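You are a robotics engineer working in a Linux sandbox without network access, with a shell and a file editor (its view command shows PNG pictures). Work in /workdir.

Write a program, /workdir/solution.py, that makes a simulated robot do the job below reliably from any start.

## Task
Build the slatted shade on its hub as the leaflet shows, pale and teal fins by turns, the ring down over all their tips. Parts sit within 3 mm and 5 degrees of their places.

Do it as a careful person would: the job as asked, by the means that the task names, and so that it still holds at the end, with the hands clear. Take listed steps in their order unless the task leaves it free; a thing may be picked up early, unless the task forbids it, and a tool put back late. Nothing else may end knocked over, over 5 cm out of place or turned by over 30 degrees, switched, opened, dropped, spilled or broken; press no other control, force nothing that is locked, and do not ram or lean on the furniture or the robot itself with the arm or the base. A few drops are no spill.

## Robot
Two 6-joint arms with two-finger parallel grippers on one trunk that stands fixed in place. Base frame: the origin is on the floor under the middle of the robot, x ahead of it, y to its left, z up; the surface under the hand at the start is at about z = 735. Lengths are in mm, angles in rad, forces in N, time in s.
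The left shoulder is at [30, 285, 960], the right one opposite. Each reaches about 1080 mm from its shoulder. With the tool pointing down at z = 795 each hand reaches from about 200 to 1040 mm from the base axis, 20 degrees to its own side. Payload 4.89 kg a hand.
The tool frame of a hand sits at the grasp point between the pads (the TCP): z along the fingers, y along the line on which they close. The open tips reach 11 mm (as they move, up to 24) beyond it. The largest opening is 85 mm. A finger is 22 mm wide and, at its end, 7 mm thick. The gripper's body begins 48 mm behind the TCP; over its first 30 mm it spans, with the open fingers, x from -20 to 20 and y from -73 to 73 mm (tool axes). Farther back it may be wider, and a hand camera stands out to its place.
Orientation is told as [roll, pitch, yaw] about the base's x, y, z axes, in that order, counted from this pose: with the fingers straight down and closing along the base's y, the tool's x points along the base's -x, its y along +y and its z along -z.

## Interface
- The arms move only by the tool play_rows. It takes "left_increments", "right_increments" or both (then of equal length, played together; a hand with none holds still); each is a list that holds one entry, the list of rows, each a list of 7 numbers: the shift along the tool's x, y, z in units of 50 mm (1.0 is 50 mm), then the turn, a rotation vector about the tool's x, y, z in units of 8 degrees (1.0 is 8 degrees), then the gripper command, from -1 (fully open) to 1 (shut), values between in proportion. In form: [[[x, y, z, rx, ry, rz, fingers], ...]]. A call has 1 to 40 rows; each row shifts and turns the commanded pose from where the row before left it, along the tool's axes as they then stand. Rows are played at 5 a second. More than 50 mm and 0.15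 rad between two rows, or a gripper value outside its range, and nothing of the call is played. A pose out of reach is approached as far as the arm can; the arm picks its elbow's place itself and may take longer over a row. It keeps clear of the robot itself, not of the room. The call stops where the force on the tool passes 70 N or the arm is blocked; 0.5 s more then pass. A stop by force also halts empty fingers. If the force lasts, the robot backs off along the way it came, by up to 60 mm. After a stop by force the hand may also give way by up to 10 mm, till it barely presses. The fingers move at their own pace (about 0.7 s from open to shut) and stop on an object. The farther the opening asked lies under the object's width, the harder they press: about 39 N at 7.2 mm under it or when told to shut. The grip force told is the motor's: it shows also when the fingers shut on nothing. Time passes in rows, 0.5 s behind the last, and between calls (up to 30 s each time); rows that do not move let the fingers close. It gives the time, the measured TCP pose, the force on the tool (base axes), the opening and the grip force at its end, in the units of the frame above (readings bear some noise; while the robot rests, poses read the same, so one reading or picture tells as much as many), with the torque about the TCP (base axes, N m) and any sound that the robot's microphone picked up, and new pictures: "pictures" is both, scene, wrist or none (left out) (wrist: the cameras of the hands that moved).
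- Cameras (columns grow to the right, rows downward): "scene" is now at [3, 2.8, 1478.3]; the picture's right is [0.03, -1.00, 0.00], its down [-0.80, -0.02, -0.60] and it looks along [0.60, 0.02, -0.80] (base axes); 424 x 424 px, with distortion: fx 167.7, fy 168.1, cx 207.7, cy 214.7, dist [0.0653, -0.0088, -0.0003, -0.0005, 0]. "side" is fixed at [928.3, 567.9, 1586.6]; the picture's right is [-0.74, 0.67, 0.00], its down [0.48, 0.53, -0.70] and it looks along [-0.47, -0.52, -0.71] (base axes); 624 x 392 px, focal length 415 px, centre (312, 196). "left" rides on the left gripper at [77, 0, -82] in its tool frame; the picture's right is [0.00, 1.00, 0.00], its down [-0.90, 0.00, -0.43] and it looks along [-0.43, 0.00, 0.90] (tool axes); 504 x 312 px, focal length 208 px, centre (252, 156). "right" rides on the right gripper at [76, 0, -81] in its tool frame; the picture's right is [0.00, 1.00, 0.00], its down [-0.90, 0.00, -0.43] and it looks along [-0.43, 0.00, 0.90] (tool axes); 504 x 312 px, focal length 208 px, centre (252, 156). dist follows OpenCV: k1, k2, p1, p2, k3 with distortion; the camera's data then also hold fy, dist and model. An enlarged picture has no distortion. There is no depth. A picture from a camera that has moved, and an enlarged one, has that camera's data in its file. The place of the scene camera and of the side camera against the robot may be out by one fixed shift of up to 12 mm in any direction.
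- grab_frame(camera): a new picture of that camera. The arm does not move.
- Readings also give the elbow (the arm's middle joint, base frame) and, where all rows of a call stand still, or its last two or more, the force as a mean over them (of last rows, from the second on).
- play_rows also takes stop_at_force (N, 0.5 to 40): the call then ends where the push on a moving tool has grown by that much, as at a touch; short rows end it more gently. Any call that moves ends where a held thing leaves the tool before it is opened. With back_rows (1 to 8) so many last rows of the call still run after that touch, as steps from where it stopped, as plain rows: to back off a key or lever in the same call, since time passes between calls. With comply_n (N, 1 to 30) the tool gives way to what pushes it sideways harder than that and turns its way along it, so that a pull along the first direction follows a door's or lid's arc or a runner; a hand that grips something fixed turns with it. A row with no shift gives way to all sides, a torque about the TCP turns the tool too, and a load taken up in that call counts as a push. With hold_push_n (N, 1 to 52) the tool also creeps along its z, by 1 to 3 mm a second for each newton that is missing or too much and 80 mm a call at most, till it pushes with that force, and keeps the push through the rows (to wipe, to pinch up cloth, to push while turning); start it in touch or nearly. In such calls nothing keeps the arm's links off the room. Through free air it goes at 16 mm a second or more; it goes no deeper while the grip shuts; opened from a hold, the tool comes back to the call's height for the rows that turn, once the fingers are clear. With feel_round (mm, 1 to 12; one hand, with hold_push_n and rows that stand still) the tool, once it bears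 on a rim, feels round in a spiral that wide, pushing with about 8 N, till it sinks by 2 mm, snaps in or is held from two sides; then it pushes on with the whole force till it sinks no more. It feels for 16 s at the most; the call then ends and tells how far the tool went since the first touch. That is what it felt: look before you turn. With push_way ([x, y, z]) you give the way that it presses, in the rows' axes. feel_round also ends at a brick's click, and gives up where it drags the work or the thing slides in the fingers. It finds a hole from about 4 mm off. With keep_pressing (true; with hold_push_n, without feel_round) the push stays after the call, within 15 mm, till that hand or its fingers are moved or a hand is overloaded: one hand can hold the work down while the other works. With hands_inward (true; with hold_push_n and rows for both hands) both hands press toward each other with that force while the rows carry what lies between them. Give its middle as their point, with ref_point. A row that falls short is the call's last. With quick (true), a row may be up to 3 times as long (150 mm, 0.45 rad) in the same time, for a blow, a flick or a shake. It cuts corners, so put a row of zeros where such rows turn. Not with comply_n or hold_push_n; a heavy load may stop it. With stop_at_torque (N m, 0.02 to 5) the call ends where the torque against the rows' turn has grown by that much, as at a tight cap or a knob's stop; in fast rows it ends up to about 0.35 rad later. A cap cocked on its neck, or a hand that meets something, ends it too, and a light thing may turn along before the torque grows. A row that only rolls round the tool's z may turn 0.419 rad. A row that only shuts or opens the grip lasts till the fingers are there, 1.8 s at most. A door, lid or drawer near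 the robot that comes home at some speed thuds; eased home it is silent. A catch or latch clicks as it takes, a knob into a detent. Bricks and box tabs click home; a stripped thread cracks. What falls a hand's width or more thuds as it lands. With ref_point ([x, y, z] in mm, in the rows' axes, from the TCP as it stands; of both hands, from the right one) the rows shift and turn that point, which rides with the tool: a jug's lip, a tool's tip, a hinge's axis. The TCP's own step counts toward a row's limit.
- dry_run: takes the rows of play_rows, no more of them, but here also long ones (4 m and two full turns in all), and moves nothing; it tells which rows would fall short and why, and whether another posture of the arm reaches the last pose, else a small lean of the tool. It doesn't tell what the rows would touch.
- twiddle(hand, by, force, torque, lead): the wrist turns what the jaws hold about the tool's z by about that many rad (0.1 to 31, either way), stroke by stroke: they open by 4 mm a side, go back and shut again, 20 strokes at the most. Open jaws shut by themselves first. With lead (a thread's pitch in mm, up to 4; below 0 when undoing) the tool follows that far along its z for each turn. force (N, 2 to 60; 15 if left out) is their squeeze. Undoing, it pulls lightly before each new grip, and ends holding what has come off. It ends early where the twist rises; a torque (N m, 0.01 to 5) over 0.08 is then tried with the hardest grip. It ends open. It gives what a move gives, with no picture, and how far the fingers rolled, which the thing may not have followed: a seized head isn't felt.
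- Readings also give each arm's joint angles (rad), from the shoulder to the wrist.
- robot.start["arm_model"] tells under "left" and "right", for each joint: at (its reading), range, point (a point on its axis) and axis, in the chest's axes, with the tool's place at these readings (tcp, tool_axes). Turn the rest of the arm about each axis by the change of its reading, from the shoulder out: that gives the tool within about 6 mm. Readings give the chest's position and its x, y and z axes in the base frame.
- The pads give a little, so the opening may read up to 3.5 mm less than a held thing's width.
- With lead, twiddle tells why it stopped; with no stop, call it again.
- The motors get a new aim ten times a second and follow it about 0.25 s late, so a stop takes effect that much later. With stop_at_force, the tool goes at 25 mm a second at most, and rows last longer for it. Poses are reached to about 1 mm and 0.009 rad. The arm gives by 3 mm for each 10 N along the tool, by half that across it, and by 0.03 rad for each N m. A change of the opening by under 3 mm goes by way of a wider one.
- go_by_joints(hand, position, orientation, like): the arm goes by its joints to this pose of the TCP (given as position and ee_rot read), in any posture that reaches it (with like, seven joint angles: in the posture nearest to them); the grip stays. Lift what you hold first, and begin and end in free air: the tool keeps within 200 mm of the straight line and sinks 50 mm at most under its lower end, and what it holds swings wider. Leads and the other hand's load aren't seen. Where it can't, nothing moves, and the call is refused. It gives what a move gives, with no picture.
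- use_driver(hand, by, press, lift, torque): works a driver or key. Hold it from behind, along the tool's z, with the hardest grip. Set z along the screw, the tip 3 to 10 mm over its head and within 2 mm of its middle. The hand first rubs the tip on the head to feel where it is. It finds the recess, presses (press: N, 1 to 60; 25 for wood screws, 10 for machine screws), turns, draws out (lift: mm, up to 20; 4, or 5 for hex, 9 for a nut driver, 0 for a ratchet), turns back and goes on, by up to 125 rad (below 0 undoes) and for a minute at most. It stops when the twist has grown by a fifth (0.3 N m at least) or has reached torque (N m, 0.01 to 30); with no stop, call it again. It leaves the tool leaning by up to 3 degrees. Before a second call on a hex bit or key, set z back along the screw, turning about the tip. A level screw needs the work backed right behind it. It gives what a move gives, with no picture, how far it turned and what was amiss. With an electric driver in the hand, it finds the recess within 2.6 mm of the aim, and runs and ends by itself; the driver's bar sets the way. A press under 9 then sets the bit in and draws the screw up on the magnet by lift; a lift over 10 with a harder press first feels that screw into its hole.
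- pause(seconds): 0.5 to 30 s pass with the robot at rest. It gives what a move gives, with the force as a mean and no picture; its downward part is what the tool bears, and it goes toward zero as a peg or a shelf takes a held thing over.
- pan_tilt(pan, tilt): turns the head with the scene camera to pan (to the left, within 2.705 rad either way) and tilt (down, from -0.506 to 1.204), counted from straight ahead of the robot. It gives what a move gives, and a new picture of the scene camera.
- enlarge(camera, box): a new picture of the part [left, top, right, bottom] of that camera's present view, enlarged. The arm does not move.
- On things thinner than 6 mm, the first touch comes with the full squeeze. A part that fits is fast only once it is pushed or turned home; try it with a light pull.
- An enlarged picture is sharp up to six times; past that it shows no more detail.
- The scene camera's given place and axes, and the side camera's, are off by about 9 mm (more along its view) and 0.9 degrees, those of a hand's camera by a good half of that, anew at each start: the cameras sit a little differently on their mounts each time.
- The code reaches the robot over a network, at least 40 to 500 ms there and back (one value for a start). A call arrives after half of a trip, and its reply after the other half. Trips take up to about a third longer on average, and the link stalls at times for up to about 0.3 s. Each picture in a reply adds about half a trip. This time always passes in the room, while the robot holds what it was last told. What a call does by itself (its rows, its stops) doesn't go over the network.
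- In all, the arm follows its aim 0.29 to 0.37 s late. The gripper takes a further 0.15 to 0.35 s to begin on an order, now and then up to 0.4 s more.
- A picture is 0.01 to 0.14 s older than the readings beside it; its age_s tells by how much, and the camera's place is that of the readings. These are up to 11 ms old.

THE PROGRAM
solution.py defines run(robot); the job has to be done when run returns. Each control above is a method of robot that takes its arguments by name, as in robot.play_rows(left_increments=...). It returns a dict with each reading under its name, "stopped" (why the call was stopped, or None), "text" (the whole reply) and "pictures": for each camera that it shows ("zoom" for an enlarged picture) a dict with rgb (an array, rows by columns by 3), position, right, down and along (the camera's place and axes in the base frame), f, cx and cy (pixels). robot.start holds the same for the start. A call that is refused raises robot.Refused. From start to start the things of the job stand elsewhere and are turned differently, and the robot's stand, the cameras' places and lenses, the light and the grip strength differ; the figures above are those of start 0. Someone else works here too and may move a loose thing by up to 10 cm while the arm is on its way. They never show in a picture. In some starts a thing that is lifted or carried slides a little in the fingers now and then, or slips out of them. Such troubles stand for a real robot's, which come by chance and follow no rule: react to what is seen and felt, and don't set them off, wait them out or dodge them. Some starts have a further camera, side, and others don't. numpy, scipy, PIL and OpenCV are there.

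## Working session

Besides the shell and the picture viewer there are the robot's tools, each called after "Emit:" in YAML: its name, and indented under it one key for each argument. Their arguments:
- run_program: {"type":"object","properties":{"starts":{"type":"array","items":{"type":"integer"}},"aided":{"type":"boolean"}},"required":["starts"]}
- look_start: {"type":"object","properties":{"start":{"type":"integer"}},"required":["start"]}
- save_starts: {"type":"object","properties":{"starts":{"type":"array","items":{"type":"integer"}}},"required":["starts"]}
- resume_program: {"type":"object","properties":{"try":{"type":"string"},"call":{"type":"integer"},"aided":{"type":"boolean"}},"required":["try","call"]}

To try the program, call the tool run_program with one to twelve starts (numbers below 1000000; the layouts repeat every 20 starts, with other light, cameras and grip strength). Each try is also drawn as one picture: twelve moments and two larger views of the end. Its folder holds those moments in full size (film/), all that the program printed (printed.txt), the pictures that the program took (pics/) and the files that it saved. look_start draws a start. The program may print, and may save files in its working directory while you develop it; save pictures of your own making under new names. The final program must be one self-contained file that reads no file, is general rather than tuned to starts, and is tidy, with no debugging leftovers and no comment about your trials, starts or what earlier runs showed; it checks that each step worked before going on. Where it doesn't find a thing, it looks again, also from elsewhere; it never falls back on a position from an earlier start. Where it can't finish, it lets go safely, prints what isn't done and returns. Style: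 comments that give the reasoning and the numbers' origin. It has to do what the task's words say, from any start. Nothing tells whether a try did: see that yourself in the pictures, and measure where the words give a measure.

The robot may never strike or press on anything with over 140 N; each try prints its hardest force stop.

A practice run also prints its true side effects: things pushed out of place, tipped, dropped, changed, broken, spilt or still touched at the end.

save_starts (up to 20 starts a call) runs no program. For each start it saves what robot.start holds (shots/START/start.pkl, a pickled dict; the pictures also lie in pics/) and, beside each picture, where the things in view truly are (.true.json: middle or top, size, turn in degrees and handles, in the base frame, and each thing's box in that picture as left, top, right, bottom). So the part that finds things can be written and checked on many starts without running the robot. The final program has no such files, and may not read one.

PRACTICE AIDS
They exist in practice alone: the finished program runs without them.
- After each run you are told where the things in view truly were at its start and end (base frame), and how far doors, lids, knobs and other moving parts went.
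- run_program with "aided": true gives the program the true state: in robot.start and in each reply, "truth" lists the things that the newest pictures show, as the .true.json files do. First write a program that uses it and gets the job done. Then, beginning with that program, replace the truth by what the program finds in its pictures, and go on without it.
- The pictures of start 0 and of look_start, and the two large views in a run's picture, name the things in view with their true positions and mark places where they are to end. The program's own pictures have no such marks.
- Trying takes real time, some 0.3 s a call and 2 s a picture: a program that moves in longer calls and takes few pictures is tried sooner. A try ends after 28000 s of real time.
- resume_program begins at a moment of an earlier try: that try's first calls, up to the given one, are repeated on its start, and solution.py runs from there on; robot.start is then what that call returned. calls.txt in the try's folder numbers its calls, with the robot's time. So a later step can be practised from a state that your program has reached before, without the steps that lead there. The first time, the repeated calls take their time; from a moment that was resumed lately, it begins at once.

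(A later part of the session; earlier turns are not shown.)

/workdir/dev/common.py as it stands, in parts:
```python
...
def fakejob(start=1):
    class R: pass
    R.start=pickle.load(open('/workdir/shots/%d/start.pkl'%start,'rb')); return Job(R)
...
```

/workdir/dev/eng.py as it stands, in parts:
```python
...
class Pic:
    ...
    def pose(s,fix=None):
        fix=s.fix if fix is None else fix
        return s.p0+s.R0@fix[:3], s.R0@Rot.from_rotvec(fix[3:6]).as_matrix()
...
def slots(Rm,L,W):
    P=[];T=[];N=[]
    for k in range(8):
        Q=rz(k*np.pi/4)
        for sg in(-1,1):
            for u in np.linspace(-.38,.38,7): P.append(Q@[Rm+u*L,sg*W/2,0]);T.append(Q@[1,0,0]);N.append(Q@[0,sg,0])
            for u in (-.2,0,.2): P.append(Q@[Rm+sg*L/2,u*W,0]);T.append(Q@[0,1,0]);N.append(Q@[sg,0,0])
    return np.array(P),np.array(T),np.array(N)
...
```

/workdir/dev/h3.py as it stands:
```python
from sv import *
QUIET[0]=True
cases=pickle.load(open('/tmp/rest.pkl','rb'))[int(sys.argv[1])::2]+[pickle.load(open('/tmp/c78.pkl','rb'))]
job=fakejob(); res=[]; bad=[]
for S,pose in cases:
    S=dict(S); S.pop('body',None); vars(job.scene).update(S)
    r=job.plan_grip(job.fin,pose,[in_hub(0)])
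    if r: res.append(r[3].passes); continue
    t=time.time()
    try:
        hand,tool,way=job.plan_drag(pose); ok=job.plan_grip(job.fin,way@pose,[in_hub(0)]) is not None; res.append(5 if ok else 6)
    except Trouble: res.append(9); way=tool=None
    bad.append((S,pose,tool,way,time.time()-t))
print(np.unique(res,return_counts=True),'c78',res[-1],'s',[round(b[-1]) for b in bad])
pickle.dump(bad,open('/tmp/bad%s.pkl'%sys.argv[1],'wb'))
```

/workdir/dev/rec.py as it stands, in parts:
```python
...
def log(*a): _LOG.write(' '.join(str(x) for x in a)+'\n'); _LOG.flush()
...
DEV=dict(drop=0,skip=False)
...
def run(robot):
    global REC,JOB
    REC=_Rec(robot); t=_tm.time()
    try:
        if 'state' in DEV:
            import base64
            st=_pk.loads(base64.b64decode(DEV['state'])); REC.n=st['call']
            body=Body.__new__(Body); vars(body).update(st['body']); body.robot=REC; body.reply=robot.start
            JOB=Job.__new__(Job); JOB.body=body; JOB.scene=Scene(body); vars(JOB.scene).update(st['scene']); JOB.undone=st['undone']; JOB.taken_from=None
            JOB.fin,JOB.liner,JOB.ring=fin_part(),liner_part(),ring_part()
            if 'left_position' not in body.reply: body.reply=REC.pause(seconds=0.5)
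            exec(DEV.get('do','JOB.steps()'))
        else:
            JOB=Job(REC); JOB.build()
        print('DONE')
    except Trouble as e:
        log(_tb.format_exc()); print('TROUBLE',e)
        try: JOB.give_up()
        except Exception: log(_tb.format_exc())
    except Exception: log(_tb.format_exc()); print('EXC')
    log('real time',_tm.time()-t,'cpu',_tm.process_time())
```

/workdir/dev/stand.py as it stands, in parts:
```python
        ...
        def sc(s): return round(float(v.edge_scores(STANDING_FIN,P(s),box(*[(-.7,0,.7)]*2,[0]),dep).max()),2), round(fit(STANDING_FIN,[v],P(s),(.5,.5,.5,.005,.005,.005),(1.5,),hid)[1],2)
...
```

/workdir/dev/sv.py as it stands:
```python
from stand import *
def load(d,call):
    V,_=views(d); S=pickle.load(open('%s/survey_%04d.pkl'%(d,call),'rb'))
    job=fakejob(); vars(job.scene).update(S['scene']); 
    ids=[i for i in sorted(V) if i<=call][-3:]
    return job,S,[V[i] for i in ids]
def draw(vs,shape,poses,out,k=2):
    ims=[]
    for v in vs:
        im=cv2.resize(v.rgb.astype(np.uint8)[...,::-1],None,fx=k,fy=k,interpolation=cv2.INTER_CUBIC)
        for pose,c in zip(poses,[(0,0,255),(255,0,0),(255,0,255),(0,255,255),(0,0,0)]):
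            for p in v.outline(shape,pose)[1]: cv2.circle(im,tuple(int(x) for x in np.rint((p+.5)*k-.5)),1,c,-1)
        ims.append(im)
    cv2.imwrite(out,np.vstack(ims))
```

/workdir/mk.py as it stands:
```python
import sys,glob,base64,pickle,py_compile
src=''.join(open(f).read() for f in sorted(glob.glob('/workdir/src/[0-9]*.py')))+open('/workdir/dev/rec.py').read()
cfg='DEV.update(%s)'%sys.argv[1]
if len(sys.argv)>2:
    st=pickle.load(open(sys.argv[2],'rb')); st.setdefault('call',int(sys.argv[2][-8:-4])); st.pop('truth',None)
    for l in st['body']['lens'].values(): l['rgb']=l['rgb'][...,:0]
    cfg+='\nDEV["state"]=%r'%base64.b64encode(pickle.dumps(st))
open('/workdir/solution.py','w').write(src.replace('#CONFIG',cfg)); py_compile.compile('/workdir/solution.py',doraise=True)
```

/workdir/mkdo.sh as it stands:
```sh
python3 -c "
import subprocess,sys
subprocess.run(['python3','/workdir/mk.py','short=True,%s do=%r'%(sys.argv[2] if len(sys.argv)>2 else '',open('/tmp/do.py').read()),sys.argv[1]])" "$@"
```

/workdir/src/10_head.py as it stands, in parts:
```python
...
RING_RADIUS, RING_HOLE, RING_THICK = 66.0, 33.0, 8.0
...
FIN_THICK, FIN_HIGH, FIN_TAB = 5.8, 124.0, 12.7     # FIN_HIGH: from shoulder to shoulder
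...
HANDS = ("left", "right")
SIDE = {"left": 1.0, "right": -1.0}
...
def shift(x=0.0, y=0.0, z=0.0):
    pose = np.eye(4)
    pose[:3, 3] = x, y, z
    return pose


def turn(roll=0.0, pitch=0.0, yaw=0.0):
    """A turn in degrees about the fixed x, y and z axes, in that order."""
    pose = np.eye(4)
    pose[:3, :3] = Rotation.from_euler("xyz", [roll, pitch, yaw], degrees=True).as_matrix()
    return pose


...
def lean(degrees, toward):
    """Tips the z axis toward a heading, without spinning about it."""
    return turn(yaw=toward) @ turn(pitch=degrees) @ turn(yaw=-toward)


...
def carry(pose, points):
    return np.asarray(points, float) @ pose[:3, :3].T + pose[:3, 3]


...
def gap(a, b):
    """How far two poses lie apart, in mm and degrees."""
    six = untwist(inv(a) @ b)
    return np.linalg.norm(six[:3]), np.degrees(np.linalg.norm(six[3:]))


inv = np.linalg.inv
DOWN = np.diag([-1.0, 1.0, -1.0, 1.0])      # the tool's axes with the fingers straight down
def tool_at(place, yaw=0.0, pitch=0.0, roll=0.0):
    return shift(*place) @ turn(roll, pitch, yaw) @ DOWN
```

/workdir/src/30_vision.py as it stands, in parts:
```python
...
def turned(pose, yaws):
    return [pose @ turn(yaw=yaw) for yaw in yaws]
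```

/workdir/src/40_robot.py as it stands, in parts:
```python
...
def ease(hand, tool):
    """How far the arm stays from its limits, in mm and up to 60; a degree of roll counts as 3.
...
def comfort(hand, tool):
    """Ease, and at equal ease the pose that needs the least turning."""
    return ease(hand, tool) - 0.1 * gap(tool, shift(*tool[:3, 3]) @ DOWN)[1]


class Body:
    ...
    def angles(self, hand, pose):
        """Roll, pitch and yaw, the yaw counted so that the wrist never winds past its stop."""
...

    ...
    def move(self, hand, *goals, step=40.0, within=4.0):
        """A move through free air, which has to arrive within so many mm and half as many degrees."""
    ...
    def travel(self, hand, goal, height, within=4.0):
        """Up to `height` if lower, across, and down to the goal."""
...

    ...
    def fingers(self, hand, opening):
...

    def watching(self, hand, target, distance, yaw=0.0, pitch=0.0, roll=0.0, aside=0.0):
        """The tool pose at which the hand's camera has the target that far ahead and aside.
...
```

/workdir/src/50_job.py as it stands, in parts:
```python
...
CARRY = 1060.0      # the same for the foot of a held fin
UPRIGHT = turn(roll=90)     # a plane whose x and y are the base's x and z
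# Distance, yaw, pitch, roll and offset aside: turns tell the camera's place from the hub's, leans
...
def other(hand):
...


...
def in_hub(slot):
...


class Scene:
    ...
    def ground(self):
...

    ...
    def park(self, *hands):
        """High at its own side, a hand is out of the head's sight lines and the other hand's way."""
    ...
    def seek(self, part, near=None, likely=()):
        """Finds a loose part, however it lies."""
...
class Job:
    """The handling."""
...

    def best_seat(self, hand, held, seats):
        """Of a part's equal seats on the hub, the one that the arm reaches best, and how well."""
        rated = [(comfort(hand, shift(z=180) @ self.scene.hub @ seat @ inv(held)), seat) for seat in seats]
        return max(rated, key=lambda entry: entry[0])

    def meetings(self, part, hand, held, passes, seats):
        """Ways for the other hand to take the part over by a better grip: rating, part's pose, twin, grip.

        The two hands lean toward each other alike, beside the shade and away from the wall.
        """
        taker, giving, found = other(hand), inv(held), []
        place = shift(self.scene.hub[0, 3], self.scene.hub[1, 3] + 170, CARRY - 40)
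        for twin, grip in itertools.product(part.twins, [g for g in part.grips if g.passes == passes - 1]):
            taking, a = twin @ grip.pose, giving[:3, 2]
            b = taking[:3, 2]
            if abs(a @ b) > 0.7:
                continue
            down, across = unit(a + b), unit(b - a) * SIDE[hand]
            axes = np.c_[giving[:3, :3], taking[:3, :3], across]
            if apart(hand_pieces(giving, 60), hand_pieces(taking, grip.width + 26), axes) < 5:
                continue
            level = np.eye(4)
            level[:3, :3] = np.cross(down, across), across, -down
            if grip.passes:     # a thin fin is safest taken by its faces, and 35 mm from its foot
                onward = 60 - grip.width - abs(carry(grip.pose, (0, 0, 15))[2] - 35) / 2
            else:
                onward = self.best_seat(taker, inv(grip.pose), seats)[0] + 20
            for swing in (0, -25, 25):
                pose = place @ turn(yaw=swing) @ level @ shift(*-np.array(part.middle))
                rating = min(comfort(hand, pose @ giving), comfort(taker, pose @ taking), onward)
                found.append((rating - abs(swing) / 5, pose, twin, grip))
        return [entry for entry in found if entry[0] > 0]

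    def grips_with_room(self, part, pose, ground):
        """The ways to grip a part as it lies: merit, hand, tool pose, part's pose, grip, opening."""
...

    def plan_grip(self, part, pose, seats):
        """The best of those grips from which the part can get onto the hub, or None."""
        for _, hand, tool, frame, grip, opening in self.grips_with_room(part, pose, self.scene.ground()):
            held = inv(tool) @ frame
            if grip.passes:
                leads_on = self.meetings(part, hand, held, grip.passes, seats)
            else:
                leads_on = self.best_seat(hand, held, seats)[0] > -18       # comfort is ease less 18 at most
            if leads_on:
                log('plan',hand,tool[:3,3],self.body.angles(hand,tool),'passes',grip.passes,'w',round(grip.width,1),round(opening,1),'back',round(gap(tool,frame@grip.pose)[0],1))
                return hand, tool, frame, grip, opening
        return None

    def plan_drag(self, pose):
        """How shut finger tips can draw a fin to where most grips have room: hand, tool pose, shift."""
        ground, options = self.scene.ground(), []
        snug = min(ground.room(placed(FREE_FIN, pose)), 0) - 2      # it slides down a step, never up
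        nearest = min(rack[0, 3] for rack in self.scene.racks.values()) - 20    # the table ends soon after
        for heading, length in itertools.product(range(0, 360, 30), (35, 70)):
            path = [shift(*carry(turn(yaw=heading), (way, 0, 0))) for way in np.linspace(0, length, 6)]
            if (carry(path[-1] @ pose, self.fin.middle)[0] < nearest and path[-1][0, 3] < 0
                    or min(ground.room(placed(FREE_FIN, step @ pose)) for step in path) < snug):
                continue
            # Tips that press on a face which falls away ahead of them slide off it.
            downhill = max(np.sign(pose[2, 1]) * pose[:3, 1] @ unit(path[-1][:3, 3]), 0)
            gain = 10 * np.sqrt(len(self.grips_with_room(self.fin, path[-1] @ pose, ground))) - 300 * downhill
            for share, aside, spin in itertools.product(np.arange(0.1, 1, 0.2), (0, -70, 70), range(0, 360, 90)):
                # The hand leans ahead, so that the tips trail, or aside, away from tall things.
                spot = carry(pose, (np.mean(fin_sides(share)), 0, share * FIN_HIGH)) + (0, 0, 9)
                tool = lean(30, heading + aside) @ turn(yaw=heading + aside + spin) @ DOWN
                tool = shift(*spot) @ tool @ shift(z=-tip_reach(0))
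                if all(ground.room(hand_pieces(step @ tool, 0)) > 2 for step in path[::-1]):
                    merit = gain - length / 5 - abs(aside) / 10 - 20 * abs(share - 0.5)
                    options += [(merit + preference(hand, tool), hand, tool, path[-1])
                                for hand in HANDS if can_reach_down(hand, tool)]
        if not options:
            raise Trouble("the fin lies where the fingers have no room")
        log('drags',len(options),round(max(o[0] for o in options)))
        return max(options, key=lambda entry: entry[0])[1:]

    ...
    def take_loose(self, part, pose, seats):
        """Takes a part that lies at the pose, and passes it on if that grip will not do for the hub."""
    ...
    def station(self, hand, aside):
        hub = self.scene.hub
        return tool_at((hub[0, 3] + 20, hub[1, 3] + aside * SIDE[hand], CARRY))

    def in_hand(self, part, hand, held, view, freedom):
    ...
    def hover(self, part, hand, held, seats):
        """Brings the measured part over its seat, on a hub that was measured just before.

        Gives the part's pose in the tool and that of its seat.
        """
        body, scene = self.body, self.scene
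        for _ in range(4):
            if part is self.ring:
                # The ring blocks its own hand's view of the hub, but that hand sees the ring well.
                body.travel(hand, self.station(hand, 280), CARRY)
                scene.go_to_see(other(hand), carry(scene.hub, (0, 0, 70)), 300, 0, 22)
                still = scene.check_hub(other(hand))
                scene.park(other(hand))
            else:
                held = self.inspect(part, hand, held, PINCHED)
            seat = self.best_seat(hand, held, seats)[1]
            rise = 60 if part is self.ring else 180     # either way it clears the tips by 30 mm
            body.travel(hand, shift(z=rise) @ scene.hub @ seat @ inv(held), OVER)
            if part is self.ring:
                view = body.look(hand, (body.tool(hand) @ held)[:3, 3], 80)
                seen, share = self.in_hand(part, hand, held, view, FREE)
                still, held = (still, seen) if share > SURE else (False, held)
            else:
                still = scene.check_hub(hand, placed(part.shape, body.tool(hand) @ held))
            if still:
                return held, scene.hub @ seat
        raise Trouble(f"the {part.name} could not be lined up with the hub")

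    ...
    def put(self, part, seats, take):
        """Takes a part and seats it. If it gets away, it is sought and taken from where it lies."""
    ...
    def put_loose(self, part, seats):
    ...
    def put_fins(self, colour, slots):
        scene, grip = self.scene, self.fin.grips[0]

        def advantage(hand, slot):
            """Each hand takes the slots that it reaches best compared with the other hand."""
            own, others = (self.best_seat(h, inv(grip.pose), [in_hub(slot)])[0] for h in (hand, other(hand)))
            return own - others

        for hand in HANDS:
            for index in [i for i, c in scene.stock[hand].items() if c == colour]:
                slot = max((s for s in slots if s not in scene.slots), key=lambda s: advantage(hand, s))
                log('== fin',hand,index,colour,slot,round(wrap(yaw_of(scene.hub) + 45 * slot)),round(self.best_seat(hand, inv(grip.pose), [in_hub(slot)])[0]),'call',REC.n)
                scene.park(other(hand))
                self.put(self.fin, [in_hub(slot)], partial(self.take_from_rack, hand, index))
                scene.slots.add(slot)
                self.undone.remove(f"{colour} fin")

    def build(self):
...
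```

```bash
cd /workdir; python3 - <<'EOF'
s=open('src/50_job.py').read()
old=s[s.index("    def best_seat(self"):s.index("    def meetings(")]
s=s.replace(old,'''    def best_seat(self, hand, held, seats):
        """Of a part's equal seats on the hub, the one that the arm reaches best, and the tool over it."""
        tools = [(seat, shift(z=HOVER) @ self.scene.hub @ seat @ inv(held)) for seat in seats]
        return max(tools, key=lambda entry: comfort(hand, entry[1]))

    def seat_ease(self, hand, held, seats):
        return ease(hand, self.best_seat(hand, held, seats)[1])

''')
s=s.replace('''        place = shift(self.scene.hub[0, 3], self.scene.hub[1, 3] + 170, CARRY - 40)
''','''        place = shift(*self.station("left", 170)[:2, 3], CARRY - 40)
''')
s=s.replace("onward = self.best_seat(taker, inv(grip.pose), seats)[0] + 20","onward = self.seat_ease(taker, inv(grip.pose), seats)")
old=s[s.index("    def plan_grip(self"):s.index("    def plan_drag(")]
s=s.replace(old,'''    def plan_grip(self, part, pose, seats):
        """The best of those grips from which the part can get onto the hub, or None.

        If only the wrong hand would end up with it, the part changes hands once more.
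        """
        options = self.grips_with_room(part, pose, self.scene.ground())
        able = [hand for hand in HANDS
                if any(self.seat_ease(hand, inv(grip.pose), seats) > 0 for grip in part.grips if not grip.passes)]
        for extra, (_, hand, tool, frame, grip, opening) in itertools.product((0, 1), options):
            held, passes = inv(tool) @ frame, grip.passes + extra
            if passes:
                last = other(hand) if passes % 2 else hand
                leads_on = last in able and self.meetings(part, hand, held, passes, seats)
            else:
                leads_on = self.seat_ease(hand, held, seats) > 0
            if leads_on:
                log('plan',hand,tool[:3,3],self.body.angles(hand,tool),'passes',passes,'extra',extra,'w',round(grip.width,1),round(opening,1),'back',round(gap(tool,frame@grip.pose)[0],1))
                return hand, tool, frame, grip._replace(passes=passes), opening
        return None

''')
s=s.replace('''        hub = self.scene.hub
        return tool_at((hub[0, 3] + 20, hub[1, 3] + aside * SIDE[hand], CARRY))
''','''        """Where a part is held to be looked at: beside the shade, and well in from the table's edge."""
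        x, y = self.scene.hub[:2, 3]
        return tool_at((max(x + 20, self.scene.racks[hand][0, 3] + 140), y + aside * SIDE[hand], CARRY))
''')
s=s.replace("seat = self.best_seat(hand, held, seats)[1]\n","seat = self.best_seat(hand, held, seats)[0]\n")
s=s.replace("rise = 60 if part is self.ring else 180     # either way it clears the tips by 30 mm","rise = 60 if part is self.ring else HOVER       # the ring's seat is itself among the tips")
s=s.replace("UPRIGHT = turn(roll=90) ","HOVER = 180.0       # so high over its seat, a fin's foot clears the others' tips by 30 mm\nUPRIGHT = turn(roll=90) ")
s=s.replace("own, others = (self.best_seat(h, inv(grip.pose), [in_hub(slot)])[0] for h in (hand, other(hand)))\n            return own - others","tool = self.best_seat(hand, inv(grip.pose), [in_hub(slot)])[1]\n            return comfort(hand, tool) - comfort(other(hand), tool)")
s=s.replace("round(self.best_seat(hand, inv(grip.pose), [in_hub(slot)])[0])","round(self.seat_ease(hand, inv(grip.pose), [in_hub(slot)]))")
open('src/50_job.py','w').write(s)
EOF
cd dev; cat > h9.py <<'EOF'
from sv import *
QUIET[0]=True
job=fakejob(); seen=set()
for d in sorted(glob.glob('/workdir/runs/01[0135]_*')+glob.glob('/workdir/runs/021*'))[::-1]:
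    n=int(d.split('start')[1])%20; fs=sorted(glob.glob(d+'/state_*'))
    if n in seen or not fs: continue
    S=pickle.load(open(fs[-1],'rb'))
    if 'scene' not in S or 'racks' not in S['scene']: continue
    seen.add(n); vars(job.scene).update(S['scene']); sc=job.scene; b=job.body
    gs=job.fin.grips[:2]
    e={h:[round(max(job.seat_ease(h,inv(g.pose),[in_hub(k)]) for g in gs)) for k in range(8)] for h in HANDS}
    e0={h:min(round(job.seat_ease(h,inv(gs[0].pose),[in_hub(k)])) for k in range(8)) for h in HANDS}
    st=[]
    for h in HANDS:
        t=job.station(h,170); mid=carry(t@inv(gs[0].pose),job.fin.middle)
        for yaw,pitch in ((90,-50),(65,-35),(115,-35)):
            w=b.watching(other(h),mid,320,yaw*SIDE[h],pitch); st.append((round(ease(other(h),w)),round(gap(w,shift(*w[:3,3])@tool_at((0,0,0),yaw*SIDE[h],pitch))[1])))
        st.append(round(min(ease(h,t),ease(h,job.station(h,280)))))
    g=[g for g in job.fin.grips if g.passes==1 and g.width>6 and g.spare==6.3 and abs(g.pose[1,2])>.99 and abs(g.pose[2,3]-40)<3]
    m=[round(max([x[0] for x in job.meetings(job.fin,h,inv(k.pose),p,[in_hub(0)])],default=-1)) for h in HANDS for k in g[:1] for p in (1,2)]
    print(n,sc.hub[:2,3].round(),job.station('left',170)[0,3].round(),e,e0,st,m)
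EOF
python3 h9.py
```

```text
9 [726.  23.] 792.0 {'left': [44, 60, 60, 60, 60, 39, 9, 11], 'right': [-17, 4, 49, 60, 60, 60, 37, -4]} {'left': 9, 'right': -17} [(60, 0), (60, 0), (19, 20), 60, (60, 0), (60, 0), (24, 16), 60] [-1, 46, -1, 13]
8 [697. -51.] 745.0 {'left': [2, 42, 60, 60, 60, 56, 11, -11], 'right': [47, 43, 60, 60, 60, 60, 60, 60]} {'left': -11, 'right': 27} [(60, 0), (60, 0), (2, 8), 60, (60, 0), (60, 0), (5, 12), 60] [-1, 47, -1, 48]
7 [540.  18.] 642.0 {'left': [60, 60, 60, 60, 60, 60, 60, 60], 'right': [60, 60, 60, 60, 60, 60, 60, 60]} {'left': -17, 'right': 1} [(60, 0), (60, 0), (20, 0), 60, (60, 0), (60, 0), (32, 0), 60] [-1, 47, -1, 48]
5 [674. -66.] 697.0 {'left': [11, 51, 60, 60, 60, 60, 20, -2], 'right': [60, 60, 60, 60, 60, 60, 60, 60]} {'left': -2, 'right': 34} [(60, 0), (60, 0), (21, 4), 60, (60, 0), (60, 0), (15, 8), 51] [-1, 47, -1, 48]
4 [591.  21.] 693.0 {'left': [60, 60, 60, 60, 60, 60, 60, 60], 'right': [60, 60, 60, 60, 60, 60, 60, 60]} {'left': 33, 'right': 4} [(60, 0), (60, 0), (2, 4), 60, (60, 0), (60, 0), (17, 4), 60] [-1, 47, -1, 48]
3 [588.   6.] 642.0 {'left': [60, 60, 60, 60, 60, 60, 60, 60], 'right': [60, 60, 60, 60, 60, 60, 60, 60]} {'left': 29, 'right': 31} [(60, 0), (60, 0), (23, 0), 60, (60, 0), (60, 0), (31, 0), 60] [-1, 47, -1, 48]
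2 [576.   1.] 643.0 {'left': [60, 60, 60, 60, 60, 60, 60, 60], 'right': [60, 60, 60, 60, 60, 60, 60, 60]} {'left': 20, 'right': 36} [(60, 0), (60, 0), (25, 0), 60, (60, 0), (60, 0), (19, 0), 60] [-1, 47, -1, 48]
1 [580.  30.] 692.0 {'left': [60, 60, 60, 60, 60, 60, 60, 60], 'right': [60, 60, 60, 60, 60, 60, 60, 60]} {'left': -10, 'right': 23} [(60, 0), (60, 0), (0, 4), 60, (60, 0), (60, 0), (19, 4), 60] [-1, 47, -1, 48]
19 [687.  18.] 796.0 {'left': [60, 60, 60, 60, 60, 60, 35, 41], 'right': [15, 37, 60, 60, 60, 60, 60, 27]} {'left': 33, 'right': 15} [(60, 0), (60, 0), (17, 20), 60, (60, 0), (60, 0), (5, 16), 54] [-1, 44, -1, 12]
12 [598.  50.] 693.0 {'left': [60, 60, 60, 60, 60, 60, 60, 60], 'right': [60, 60, 60, 60, 60, 60, 60, 60]} {'left': 28, 'right': 0} [(60, 0), (60, 0), (19, 8), 60, (60, 0), (60, 0), (24, 4), 60] [-1, 47, -1, 48]
10 [606.   8.] 693.0 {'left': [60, 60, 60, 60, 60, 60, 60, 60], 'right': [60, 60, 60, 60, 60, 60, 60, 60]} {'left': 29, 'right': 3} [(60, 0), (60, 0), (6, 4), 60, (60, 0), (60, 0), (14, 4), 60] [-1, 47, -1, 48]
18 [585.  27.] 642.0 {'left': [60, 60, 60, 60, 60, 60, 60, 60], 'right': [60, 60, 60, 60, 60, 60, 60, 60]} {'left': 39, 'right': 20} [(60, 0), (60, 0), (17, 0), 60, (60, 0), (60, 0), (46, 0), 60] [-1, 47, -1, 48]
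16 [665.  25.] 693.0 {'left': [60, 60, 60, 60, 60, 60, 60, 55], 'right': [38, 28, 51, 60, 60, 60, 60, 60]} {'left': 44, 'right': 28} [(60, 0), (60, 0), (2, 4), 60, (60, 0), (60, 0), (18, 4), 60] [-1, 47, -1, 48]
15 [660. -14.] 692.0 {'left': [60, 60, 60, 60, 60, 60, 38, 45], 'right': [52, 60, 60, 60, 60, 60, 60, 60]} {'left': 38, 'right': 26} [(60, 0), (60, 0), (13, 4), 60, (60, 0), (60, 0), (7, 4), 60] [-1, 47, -1, 48]
13 [588.  47.] 693.0 {'left': [60, 60, 60, 60, 60, 60, 60, 60], 'right': [60, 60, 60, 60, 60, 60, 60, 60]} {'left': 30, 'right': 30} [(60, 0), (60, 0), (20, 8), 60, (60, 0), (60, 0), (10, 0), 60] [-1, 47, -1, 48]
11 [621.  28.] 692.0 {'left': [60, 60, 60, 60, 60, 60, 60, 60], 'right': [60, 59, 60, 60, 60, 60, 60, 60]} {'left': 22, 'right': 43} [(60, 0), (60, 0), (1, 4), 60, (60, 0), (60, 0), (18, 4), 60] [-1, 47, -1, 48]
6 [578.  36.] 692.0 {'left': [60, 60, 60, 60, 60, 60, 60, 60], 'right': [60, 60, 60, 60, 60, 60, 60, 60]} {'left': 10, 'right': 42} [(60, 0), (60, 0), (24, 8), 60, (60, 0), (60, 0), (18, 4), 60] [-1, 47, -1, 48]
14 [580.  28.] 693.0 {'left': [60, 60, 60, 60, 60, 60, 60, 60], 'right': [60, 60, 60, 60, 60, 60, 60, 60]} {'left': -3, 'right': 29} [(60, 0), (60, 0), (1, 4), 60, (60, 0), (60, 0), (18, 4), 60] [-1, 47, -1, 48]
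0 [493.  23.] 593.0 {'left': [60, 60, 60, 60, 60, 60, 60, 60], 'right': [60, 60, 60, 60, 60, 60, 60, 60]} {'left': 34, 'right': -26} [(60, 0), (60, 0), (58, 0), 60, (60, 0), (60, 0), (60, 0), 60] [-1, 47, -1, 48]
```

```bash
cd /workdir/dev; export OMP_NUM_THREADS=1 OPENBLAS_NUM_THREADS=1; python3 h3.py 0 & python3 h3.py 1; wait; cd ..; grep '^== fin' runs/021_start8/log.txt | tail -1; ls runs/021_start8/ | grep 'examine\|wide' | tail -3
cat > /tmp/do.py <<'EOF'
sc=JOB.scene; slot=SLOT
JOB.taken_from=st["pose"]; JOB.put(JOB.fin,[in_hub(slot)],partial(JOB.take_loose,JOB.fin,sc.seek(JOB.fin,None,[st["pose"]])))
sc.slots.add(slot); JOB.undone.remove('teal fin')
log('FAKE moves'); sc.hub=shift(60,-70)@sc.hub@turn(yaw=12); sc.racks['right']=shift(50,60)@sc.racks['right']@turn(yaw=8)
JOB.put_fins("teal", (1, 3, 5, 7))
log('FAKE moves'); sc.hub=shift(-70,50)@sc.hub@turn(yaw=-15)
JOB.put_loose(JOB.ring, turned(shift(z=FIN_HIGH + RING_THICK), range(0, 360, 45)))
sc.park(*HANDS)
EOF
```

```text
(array([1, 2, 5, 9]), array([68,  5,  7,  1])) c78 5 s [0, 27, 12, 7, 4, 18, 13, 8]
(array([1, 2, 5, 6, 9]), array([58, 11, 10,  1,  1])) c78 5 s [20, 8, 17, 4, 5, 6, 20, 1, 21, 7, 15, 8]
== fin right 0 teal 7 -43 56 call 287
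examine_0315.pkl
wide_0138.pkl
wide_0309.pkl
```

```bash
cd /workdir; sed -i 's/SLOT/7/' /tmp/do.py; sh mkdo.sh runs/021_start8/examine_0315.pkl
```

```text
(no output)
```

Emit:
resume_program:
  try: "021_start8"
  call: 315
  aided: true

```text
start 8: the program ran to its end; ended at 1194 s after 125 calls; force stops 0; side effects: none; picture: runs/022_start8/film.png
truly, at the start (base frame, mm): slotted oak hub middle [697.0, -51.0, 750.0], turned 2.0 degrees; pale fin middle [613.0, 351.0, 821.0], turned 0.0 degrees; teal fin middle [613.0, 287.0, 821.0], turned 0.0 degrees; pale fin middle [613.0, 159.0, 821.0], turned 0.0 degrees; teal fin middle [613.0, 223.0, 821.0], turned 0.0 degrees; pale fin middle [613.0, -337.0, 821.0], turned 0.0 degrees; teal fin middle [613.0, -209.0, 821.0], turned 0.0 degrees; pale fin middle [613.0, -273.0, 821.0], turned 0.0 degrees; teal fin middle [613.0, -401.0, 821.0], turned 0.0 degrees; linen liner middle [553.0, 72.0, 787.0], turned -108.0 degrees; slotted oak ring middle [746.0, -305.0, 760.0], turned -90.0 degrees; ring board middle [686.0, -305.0, 747.0], turned -90.0 degrees; liner board middle [686.0, 255.0, 747.0], turned -90.0 degrees
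truly, at the end (base frame, mm): slotted oak hub middle [697.0, -51.0, 750.0], turned 2.0 degrees; pale fin middle [695.0, 17.0, 819.0], turned 92.0 degrees; teal fin middle [652.0, -100.0, 819.0], turned -133.0 degrees; pale fin middle [631.0, -53.0, 819.0], turned -178.0 degrees; teal fin middle [743.0, -2.0, 819.0], turned 47.0 degrees; pale fin middle [700.0, -118.0, 819.0], turned -88.0 degrees; teal fin middle [648.0, -5.0, 819.0], turned 137.0 degrees; pale fin middle [764.0, -48.0, 819.0], turned 2.0 degrees; teal fin middle [747.0, -97.0, 819.0], turned -43.0 degrees; linen liner middle [698.0, -51.0, 809.0], turned -104.0 degrees; slotted oak ring middle [697.0, -51.0, 886.0], turned -88.0 degrees
DONE
```

```bash
cd /workdir; grep -v '^  File\|^    [a-z~^]' runs/022_start8/log.txt | cut -c1-200
```

```text
examine fin [ 801.09 -220.4   748.85] call 321
      truth [('teal fin', [804.0, -224.0, 747.0], 76.0, 90)]
   seen [ 801.43 -220.4   748.33] 90 0.62 0.38
plan right [ 814.07 -216.29  765.08] [ -0.83  -0.16 -22.93] passes 2 extra 0 w 37.9 53.9 back 3.6
   stands Fin 0.4
   at grip [1.73 2.79 1.12] False
gripped 38.9 21.4 [-0.8  0.8 -0.4] t 876.0 call 327
in hand right [-0.57  0.    0.15 -7.63  2.08  0.  ] 0.37 w 38.9
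in hand right [ 0.04  0.    3.13 -1.04  0.64  0.  ] 0.93 w 38.9
meet 52.54512212578521 [ 34.47  29.94 -36.01] [-44.41  -0.21  -0.21]
   at grip [ 0.16  0.23 -0.38] False
gripped 5.9 21.0 [ 0.3 -0.1  0.1] t 912.3 call 339
in hand left [-0.12  0.    0.3   0.65 -0.2  -0.  ] 0.71 w 5.9
meet 49.45104679633596 [ -0.93 -63.   -88.96] [  1.57 -62.99  88.24]
   at grip [0.89 0.61 2.87] False
gripped 6.3 20.9 [ 1.7  0.  -0.1] t 958.0 call 352
in hand right [2.88 0.   1.79 0.   0.36 0.  ] 0.98 w 6.3
hub right [697.36 -50.97 756.99] 2.2 0.96
  down [0.39 0.51 0.68] 0.55 F [0.1 0.2 1.3] t 1005.1
   stands Fin 0.31
FAKE moves
== fin right 3 teal 3 149 60 call 374
rack right [ 653.69 -244.11  758.99] 1.7 0.32
RACK MOVED
guesses Group [(array([ 604., -291.,  759.]), 0, 0.66), (array([ 563., -134.,  759.]), -8, 0.63), (array([ 538., -264.,  759.]), -29, 0.52), (array([ 630., -156.,  759.]), -23, 0.52)]
rack right [ 600.13 -304.61  758.99] -0.88 0.62
   stands Fin 0.37
   at grip [ 0.11  0.2  -0.37] False
gripped 5.9 20.9 [-0.1  0.3  0.3] t 1033.9 call 384
in hand right [-0.63 -0.   -0.91 -0.    0.22  0.  ] 0.98 w 5.9
hub right [ 759.19 -123.17  756.99] 9.91 0.09
HUB MOVED [697.39 -51.12 756.99] 2.25 0.58
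in hand right [-0.12  0.    0.06  0.   -0.01 -0.  ] 0.98 w 5.9
hub right [697.86 -50.88 756.99] 2.14 0.98
  down [-0.78  0.63  0.4 ] 0.16 F [0.3 0.2 1.2] t 1108.8
   stands Fin 0.22
FAKE moves
plan right [ 727.19 -260.01  777.07] [ 0.01  0.18 22.54] passes 0 extra 0 w 34.5 50.5 back 3.7
   stands Ring 0.49
   at grip [-0.09  0.41 -0.57] False
gripped 34.6 21.6 [-1.  -1.3  4.3] t 1127.3 call 416
hub left [625.29  -0.31 756.99] -14.28 0.09
HUB MOVED [697.81 -51.19 756.99] -177.84 0.55
in hand right [-0.14 -0.03 -0.13 -0.15 -0.16  0.12] 0.76 w 34.6
hub left [697.23 -50.5  756.99] -177.94 0.56
in hand right [-0.02 -0.03  0.07  0.01 -0.01  0.02] 0.79 w 34.6
  down [0.56 0.15 1.2 ] 0.33 F [-0.2 -1.2  1.5] t 1182.4
   stands Ring 0.39
real time 555.3119781017303 cpu 27.572914277
```

```bash
cd /workdir; python3 - <<'EOF'
s=open('dev/rec.py').read()
s=s.replace("JOB=Job(REC); JOB.build()","JOB=Job(REC)\n            if 'steps' in DEV: JOB.steps=lambda: exec(DEV['steps'],globals())\n            JOB.build()")
open('dev/rec.py','w').write(s)
code='''
b=JOB.body; sc=JOB.scene
seats=turned(np.eye(4), range(0,360,15))
hand,held=JOB.take_loose(JOB.liner,sc.loose.pop('liner'),seats)
t=JOB.station(hand,220); b.travel(hand,t,CARRY)
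b.move(hand, shift(*(t[:3,3]-(0,0,REC.rng.uniform(60,170))))@lean(45,REC.rng.uniform(90,270))@DOWN,within=60); b.load[hand]=0; b.fingers(hand,85)
log('INJECT topple',b.tool(hand)[:3,3])
b.reply=b.robot.pause(seconds=3); sc.park(*HANDS)
pose=sc.seek(JOB.liner,t[:3,3]); JOB.put(JOB.liner,seats,partial(JOB.take_loose,JOB.liner,pose))
'''
import subprocess
subprocess.run(['python3','mk.py','short=True,steps=%r'%code])
EOF
```

```text
(no output)
```

Emit:
run_program:
  starts: [1,2,5,9]
  aided: true

```text
start 1: the program ran to its end; ended at 326 s after 124 calls; force stops 0; side effects: none; picture: runs/023_start1/film.png
truly, at the start (base frame, mm): slotted oak hub middle [580.0, 30.0, 750.0], turned -121.0 degrees; pale fin middle [563.0, 401.0, 821.0], turned 0.0 degrees; teal fin middle [563.0, 337.0, 821.0], turned 0.0 degrees; pale fin middle [563.0, 209.0, 821.0], turned 0.0 degrees; teal fin middle [563.0, 273.0, 821.0], turned 0.0 degrees; pale fin middle [563.0, -287.0, 821.0], turned 0.0 degrees; teal fin middle [563.0, -159.0, 821.0], turned 0.0 degrees; pale fin middle [563.0, -223.0, 821.0], turned 0.0 degrees; teal fin middle [563.0, -351.0, 821.0], turned 0.0 degrees; linen liner middle [806.0, 256.0, 792.0], turned 104.0 degrees; slotted oak ring middle [696.0, -255.0, 760.0], turned -90.0 degrees; ring board middle [636.0, -255.0, 747.0], turned -90.0 degrees; liner board middle [636.0, 305.0, 747.0], turned -90.0 degrees
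truly, at the end (base frame, mm): slotted oak hub middle [580.0, 30.0, 750.0], turned -121.0 degrees; pale fin middle [563.0, 401.0, 821.0], turned 0.0 degrees; teal fin middle [563.0, 337.0, 821.0], turned 0.0 degrees; pale fin middle [563.0, 209.0, 821.0], turned 0.0 degrees; teal fin middle [563.0, 273.0, 821.0], turned 0.0 degrees; pale fin middle [563.0, -287.0, 821.0], turned 0.0 degrees; teal fin middle [563.0, -159.0, 821.0], turned 0.0 degrees; pale fin middle [563.0, -223.0, 821.0], turned 0.0 degrees; teal fin middle [563.0, -351.0, 821.0], turned 0.0 degrees; linen liner middle [579.0, 30.0, 809.0], turned 105.0 degrees; slotted oak ring middle [696.0, -255.0, 760.0], turned -90.0 degrees; ring board middle [636.0, -255.0, 747.0], turned -90.0 degrees; liner board middle [636.0, 305.0, 747.0], turned -90.0 degrees
DONE

start 2: the program ran to its end; ended at 445 s after 163 calls; force stops 0; side effects: none; picture: runs/023_start2/film.png
truly, at the start (base frame, mm): slotted oak hub middle [577.0, 2.0, 750.0], turned -88.0 degrees; pale fin middle [513.0, 401.0, 821.0], turned 0.0 degrees; teal fin middle [513.0, 337.0, 821.0], turned 0.0 degrees; pale fin middle [513.0, 209.0, 821.0], turned 0.0 degrees; teal fin middle [513.0, 273.0, 821.0], turned 0.0 degrees; pale fin middle [513.0, -287.0, 821.0], turned 0.0 degrees; teal fin middle [513.0, -159.0, 821.0], turned 0.0 degrees; pale fin middle [513.0, -223.0, 821.0], turned 0.0 degrees; teal fin middle [513.0, -351.0, 821.0], turned 0.0 degrees; linen liner middle [692.0, 263.0, 796.0], turned -56.0 degrees; slotted oak ring middle [646.0, -255.0, 760.0], turned -90.0 degrees; liner board middle [586.0, 305.0, 747.0], turned -90.0 degrees; ring board middle [586.0, -255.0, 747.0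], turned -90.0 degrees; slatted shade leaflet middle [948.0, 56.0, 868.0], turned -92.0 degrees
truly, at the end (base frame, mm): slotted oak hub middle [577.0, 2.0, 750.0], turned -88.0 degrees; pale fin middle [513.0, 401.0, 821.0], turned 0.0 degrees; teal fin middle [513.0, 337.0, 821.0], turned 0.0 degrees; pale fin middle [513.0, 209.0, 821.0], turned 0.0 degrees; teal fin middle [513.0, 273.0, 821.0], turned 0.0 degrees; pale fin middle [513.0, -287.0, 821.0], turned 0.0 degrees; teal fin middle [513.0, -159.0, 821.0], turned 0.0 degrees; pale fin middle [513.0, -223.0, 821.0], turned 0.0 degrees; teal fin middle [513.0, -351.0, 821.0], turned 0.0 degrees; linen liner middle [577.0, 2.0, 809.0], turned -58.0 degrees; slotted oak ring middle [646.0, -255.0, 760.0], turned -90.0 degrees; liner board middle [586.0, 305.0, 747.0], turned -90.0 degrees; ring board middle [586.0, -255.0, 747.0], turned -90.0 degrees; slatted shade leaflet middle [948.0, 56.0, 868.0], turned -92.0 degrees
DONE

start 5: the program ran to its end; ended at 369 s after 143 calls; force stops 0; side effects: none; picture: runs/023_start5/film.png
truly, at the start (base frame, mm): slotted oak hub middle [674.0, -66.0, 750.0], turned -90.0 degrees; pale fin middle [563.0, 351.0, 821.0], turned 0.0 degrees; teal fin middle [563.0, 287.0, 821.0], turned 0.0 degrees; pale fin middle [563.0, 159.0, 821.0], turned 0.0 degrees; teal fin middle [563.0, 223.0, 821.0], turned 0.0 degrees; pale fin middle [563.0, -337.0, 821.0], turned 0.0 degrees; teal fin middle [563.0, -209.0, 821.0], turned 0.0 degrees; pale fin middle [563.0, -273.0, 821.0], turned 0.0 degrees; teal fin middle [563.0, -401.0, 821.0], turned 0.0 degrees; linen liner middle [750.0, 234.0, 796.0], turned 168.0 degrees; slotted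 oak ring middle [696.0, -305.0, 760.0], turned -90.0 degrees; ring board middle [636.0, -305.0, 747.0], turned -90.0 degrees; liner board middle [636.0, 255.0, 747.0], turned -90.0 degrees; slatted shade leaflet middle [962.0, 49.0, 868.0], turned -86.0 degrees
truly, at the end (base frame, mm): slotted oak hub middle [674.0, -66.0, 750.0], turned -90.0 degrees; pale fin middle [563.0, 351.0, 821.0], turned 0.0 degrees; teal fin middle [563.0, 287.0, 821.0], turned 0.0 degrees; pale fin middle [563.0, 159.0, 821.0], turned 0.0 degrees; teal fin middle [563.0, 223.0, 821.0], turned 0.0 degrees; pale fin middle [563.0, -337.0, 821.0], turned 0.0 degrees; teal fin middle [563.0, -209.0, 821.0], turned 0.0 degrees; pale fin middle [563.0, -273.0, 821.0], turned 0.0 degrees; teal fin middle [563.0, -401.0, 821.0], turned 0.0 degrees; linen liner middle [674.0, -66.0, 809.0], turned 106.0 degrees; slotted oak ring middle [696.0, -305.0, 760.0], turned -90.0 degrees; slatted shade leaflet middle [962.0, 49.0, 868.0], turned -86.0 degrees; ring board middle [636.0, -305.0, 747.0], turned -90.0 degrees; liner board middle [636.0, 255.0, 747.0], turned -90.0 degrees
DONE

start 9: the program ran to its end; ended at 267 s after 110 calls; force stops 0; side effects: none; picture: runs/023_start9/film.png
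truly, at the start (base frame, mm): slotted oak hub middle [726.0, 23.0, 750.0], turned -96.0 degrees; pale fin middle [663.0, 401.0, 821.0], turned 0.0 degrees; teal fin middle [663.0, 337.0, 821.0], turned 0.0 degrees; pale fin middle [663.0, 209.0, 821.0], turned 0.0 degrees; teal fin middle [663.0, 273.0, 821.0], turned 0.0 degrees; pale fin middle [642.0, -288.0, 821.0], turned -2.0 degrees; teal fin middle [646.0, -160.0, 821.0], turned -2.0 degrees; pale fin middle [644.0, -224.0, 821.0], turned -2.0 degrees; teal fin middle [640.0, -352.0, 821.0], turned -2.0 degrees; linen liner middle [861.0, 341.0, 796.0], turned 96.0 degrees; slotted oak ring middle [776.0, -260.0, 760.0], turned -92.0 degrees; liner board middle [736.0, 305.0, 747.0], turned -90.0 degrees; ring board middle [716.0, -258.0, 747.0], turned -92.0 degrees
truly, at the end (base frame, mm): slotted oak hub middle [726.0, 23.0, 750.0], turned -96.0 degrees; pale fin middle [663.0, 401.0, 821.0], turned 0.0 degrees; teal fin middle [663.0, 337.0, 821.0], turned 0.0 degrees; pale fin middle [663.0, 209.0, 821.0], turned 0.0 degrees; teal fin middle [663.0, 273.0, 821.0], turned 0.0 degrees; pale fin middle [642.0, -288.0, 821.0], turned -2.0 degrees; teal fin middle [646.0, -160.0, 821.0], turned -2.0 degrees; pale fin middle [644.0, -224.0, 821.0], turned -2.0 degrees; teal fin middle [640.0, -352.0, 821.0], turned -2.0 degrees; linen liner middle [725.0, 23.0, 809.0], turned 94.0 degrees; slotted oak ring middle [776.0, -260.0, 760.0], turned -92.0 degrees; ring board middle [716.0, -258.0, 747.0], turned -92.0 degrees; liner board middle [736.0, 305.0, 747.0], turned -90.0 degrees
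DONE
```

```bash
cd /workdir; for d in runs/023*; do echo "## $d"; sed -n '/INJECT/,$p' $d/log.txt | grep -v '^  File\|^    [a-z~^]' | cut -c1-180; done
```

```text
## runs/023_start1
INJECT topple [691.2 248.4 905.6]
wide liner [691.9  249.98 744.01] call 81
      truth [('linen liner', [710.0, 233.0, 796.0], 101.0, 0)]
   sighting [709. 233. 798.] 0 0.75 0.42
examine liner [709.27 232.81 798.03] call 87
      truth [('linen liner', [710.0, 233.0, 796.0], 101.0, 0)]
   seen [709.43 232.83 797.09] 0 0.72 0.4
plan left [709.47 232.87 831.37] [-0.07  0.05 -2.12] passes 0 extra 0 w 59.0 75.0 back 0.0
   stands Liner 0.04
examine liner [709.43 232.83 797.09] call 95
      truth [('linen liner', [717.0, 296.0, 796.0], 101.0, 0)]
   seen [701.68 233.38 803.5 ] 11 0.13 0.03
   seen [716.39 296.28 796.79] 1 0.5 0.35
plan left [716.89 296.51 831.07] [-0.45  0.79 -5.27] passes 0 extra 0 w 59.0 75.0 back 0.0
   stands Liner 0.38
   at grip [-0.79 -1.61  0.43] False
gripped 58.3 32.1 [ 0.  -0.2 -0.3] t 273.2 call 100
in hand left [-0.35 -0.    0.55 -0.   -0.6   0.  ] 0.89 w 58.3
hub left [580.02  29.59 757.01] 13.83 1.0
  down [-0.72 -0.33  0.35] 0.36 F [0.3 0.  1. ] t 317.4
   stands Liner 0.39
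real time 344.0723624229431 cpu 23.13328134
## runs/023_start2
INJECT topple [640.7 221.2 893.5]
wide liner [641.62 221.55 744.2 ] call 102
      truth [('linen liner', [614.0, 208.0, 774.0], -96.0, 90)]
   sighting [697. 215. 811.] 16 0.21 0.1
examine liner [697.11 214.99 811.31] call 108
      truth [('linen liner', [614.0, 208.0, 774.0], -96.0, 90)]
   seen [701.17 217.89 811.53] 19 0.24 0.07
   seen [639.08 262.26 795.96] 11 0.07 0.08
   sighting [591. 210. 807.] 18 0.14 0.09
examine liner [591.05 210.28 807.07] call 114
      truth [('linen liner', [614.0, 208.0, 774.0], -96.0, 90)]
   seen [575.03 268.12 793.34] 18 0.06 0.08
   sighting [599.  57. 812.] 14 0.3 0.09
examine liner [599.44  56.84 812.1 ] call 120
      truth [('linen liner', [614.0, 208.0, 774.0], -96.0, 90)]
   seen [597.44  56.47 813.75] 12 0.17 0.03
   seen [555.68  53.24 813.98] 10 0.19 0.07
   sighting [614. 208. 774.] 90 0.82 0.4
examine liner [614.27 208.3  773.89] call 126
      truth [('linen liner', [614.0, 208.0, 774.0], -96.0, 90)]
   seen [614.34 208.3  773.87] 89 0.8 0.4
plan left [626.69 206.97 773.78] [-0.02 21.27 -6.14] passes 1 extra 0 w 59.0 75.0 back 0.0
   stands Liner 0.42
   at grip [-1.69 -2.57  1.22] False
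gripped 58.4 20.4 [-0.5  0.7  0.3] t 359.4 call 131
in hand left [0.09 0.   2.32 2.5  0.82 0.  ] 0.65 w 58.4
in hand left [ 0.62  0.    1.94 -0.79  0.45 -0.  ] 0.96 w 58.4
meet 49.71546042221764 [ 0.46 55.68 90.55] [  1.24 -55.67  88.5 ]
   at grip [-0.85 -0.99  0.69] False
gripped 58.6 20.7 [0.4 0.7 0.1] t 398.9 call 144
in hand right [1.   0.   0.96 0.   0.33 0.  ] 0.87 w 58.6
hub right [576.88   1.75 757.2 ] 2.09 1.0
  down [ 0.56 -0.14  0.35] 0.31 F [-0.1  0.3  0.2] t 438.2
   stands Liner 0.34
real time 483.86926078796387 cpu 61.905256193
## runs/023_start5
INJECT topple [694.6 153.7 899.2]
wide liner [694.5  154.21 744.14] call 83
      truth [('linen liner', [815.0, 76.0, 765.0], 14.0, 90)]
   sighting [695. -13. 796.] 4 0.2 0.11
examine liner [694.62 -13.1  796.08] call 90
      truth [('linen liner', [815.0, 76.0, 765.0], 14.0, 90)]
   seen [696.    -9.43 797.44] 4 0.14 0.03
   seen [675.2  -49.77 790.78] 9 0.18 0.07
   sighting [706. 154. 793.] 6 0.26 0.11
examine liner [706.47 154.41 792.89] call 97
      truth [('linen liner', [815.0, 76.0, 765.0], 14.0, 90)]
   seen [708.92 155.37 790.43] 6 0.23 0.1
   seen [708.79 155.07 787.81] 7 0.17 0.08
   sighting [902.  92. 791.] 9 0.27 0.1
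examine liner [901.55  92.23 791.07] call 103
      truth [('linen liner', [815.0, 76.0, 765.0], 14.0, 90)]
   seen [903.18  93.13 795.18] 16 0.08 0.05
   seen [865.12 102.3  788.83] 13 0.1 0.04
   sighting [815.  76. 766.] 91 0.72 0.29
examine liner [814.53  76.48 765.59] call 109
      truth [('linen liner', [815.0, 76.0, 765.0], 14.0, 90)]
   seen [814.84  76.13 764.9 ] 90 0.75 0.31
plan left [818.01  64.04 764.71] [  3.88  -0.14 -75.39] passes 1 extra 0 w 59.0 75.0 back 0.0
   stands Liner 0.4
   at grip [ 1.49 -1.54 -0.81] False
gripped 58.3 23.7 [0.3 0.7 0.1] t 286.2 call 114
in hand left [ 0.15 -0.   -0.76  0.03  0.01  0.  ] 0.54 w 57.9
in hand left [ 0.17  0.   -1.04  0.49 -0.35 -0.  ] 0.94 w 57.9
meet 50.151735292340646 [-0.   45.18 90.  ] [ 26.36 -38.12  51.24]
   at grip [-0.54  0.59  0.9 ] False
gripped 58.5 23.3 [ 1.2 -2.7  1.1] t 325.1 call 126
in hand right [ 0.57 -0.   -0.29  0.    0.59  0.  ] 0.88 w 58.5
hub right [674.42 -65.85 757.14] 0.14 1.0
  down [-0.51  0.53  1.07] 0.14 F [1.3 0.  1.2] t 361.5
   stands Liner 0.38
real time 413.8761239051819 cpu 42.195920767
## runs/023_start9
INJECT topple [793.3 243.5 981.2]
wide liner [792.2  243.18 743.84] call 82
      truth [('linen liner', [838.0, 261.0, 796.0], 92.0, 0)]
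   sighting [838. 262. 798.] 0 0.73 0.39
examine liner [837.84 261.5  797.53] call 88
      truth [('linen liner', [838.0, 261.0, 796.0], 92.0, 0)]
   seen [838.05 261.77 796.91] 0 0.67 0.38
plan left [838.07 261.83 831.19] [-0.1   0.03 -6.7 ] passes 0 extra 0 w 59.0 75.0 back 0.0
   stands Liner 0.4
   at grip [1.13 0.37 0.71] False
gripped 57.8 32.0 [-0.1 -0.2 -0.5] t 227.5 call 93
in hand left [-0.32 -0.    1.22  0.    0.02 -0.  ] 0.76 w 57.8
hub left [725.3   23.15 756.84] 39.14 1.0
  down [-0.09 -0.48  0.77] 0.28 F [-0.1  0.5  0.6] t 259.0
   stands Liner 0.37
real time 296.16177797317505 cpu 21.324448889
```

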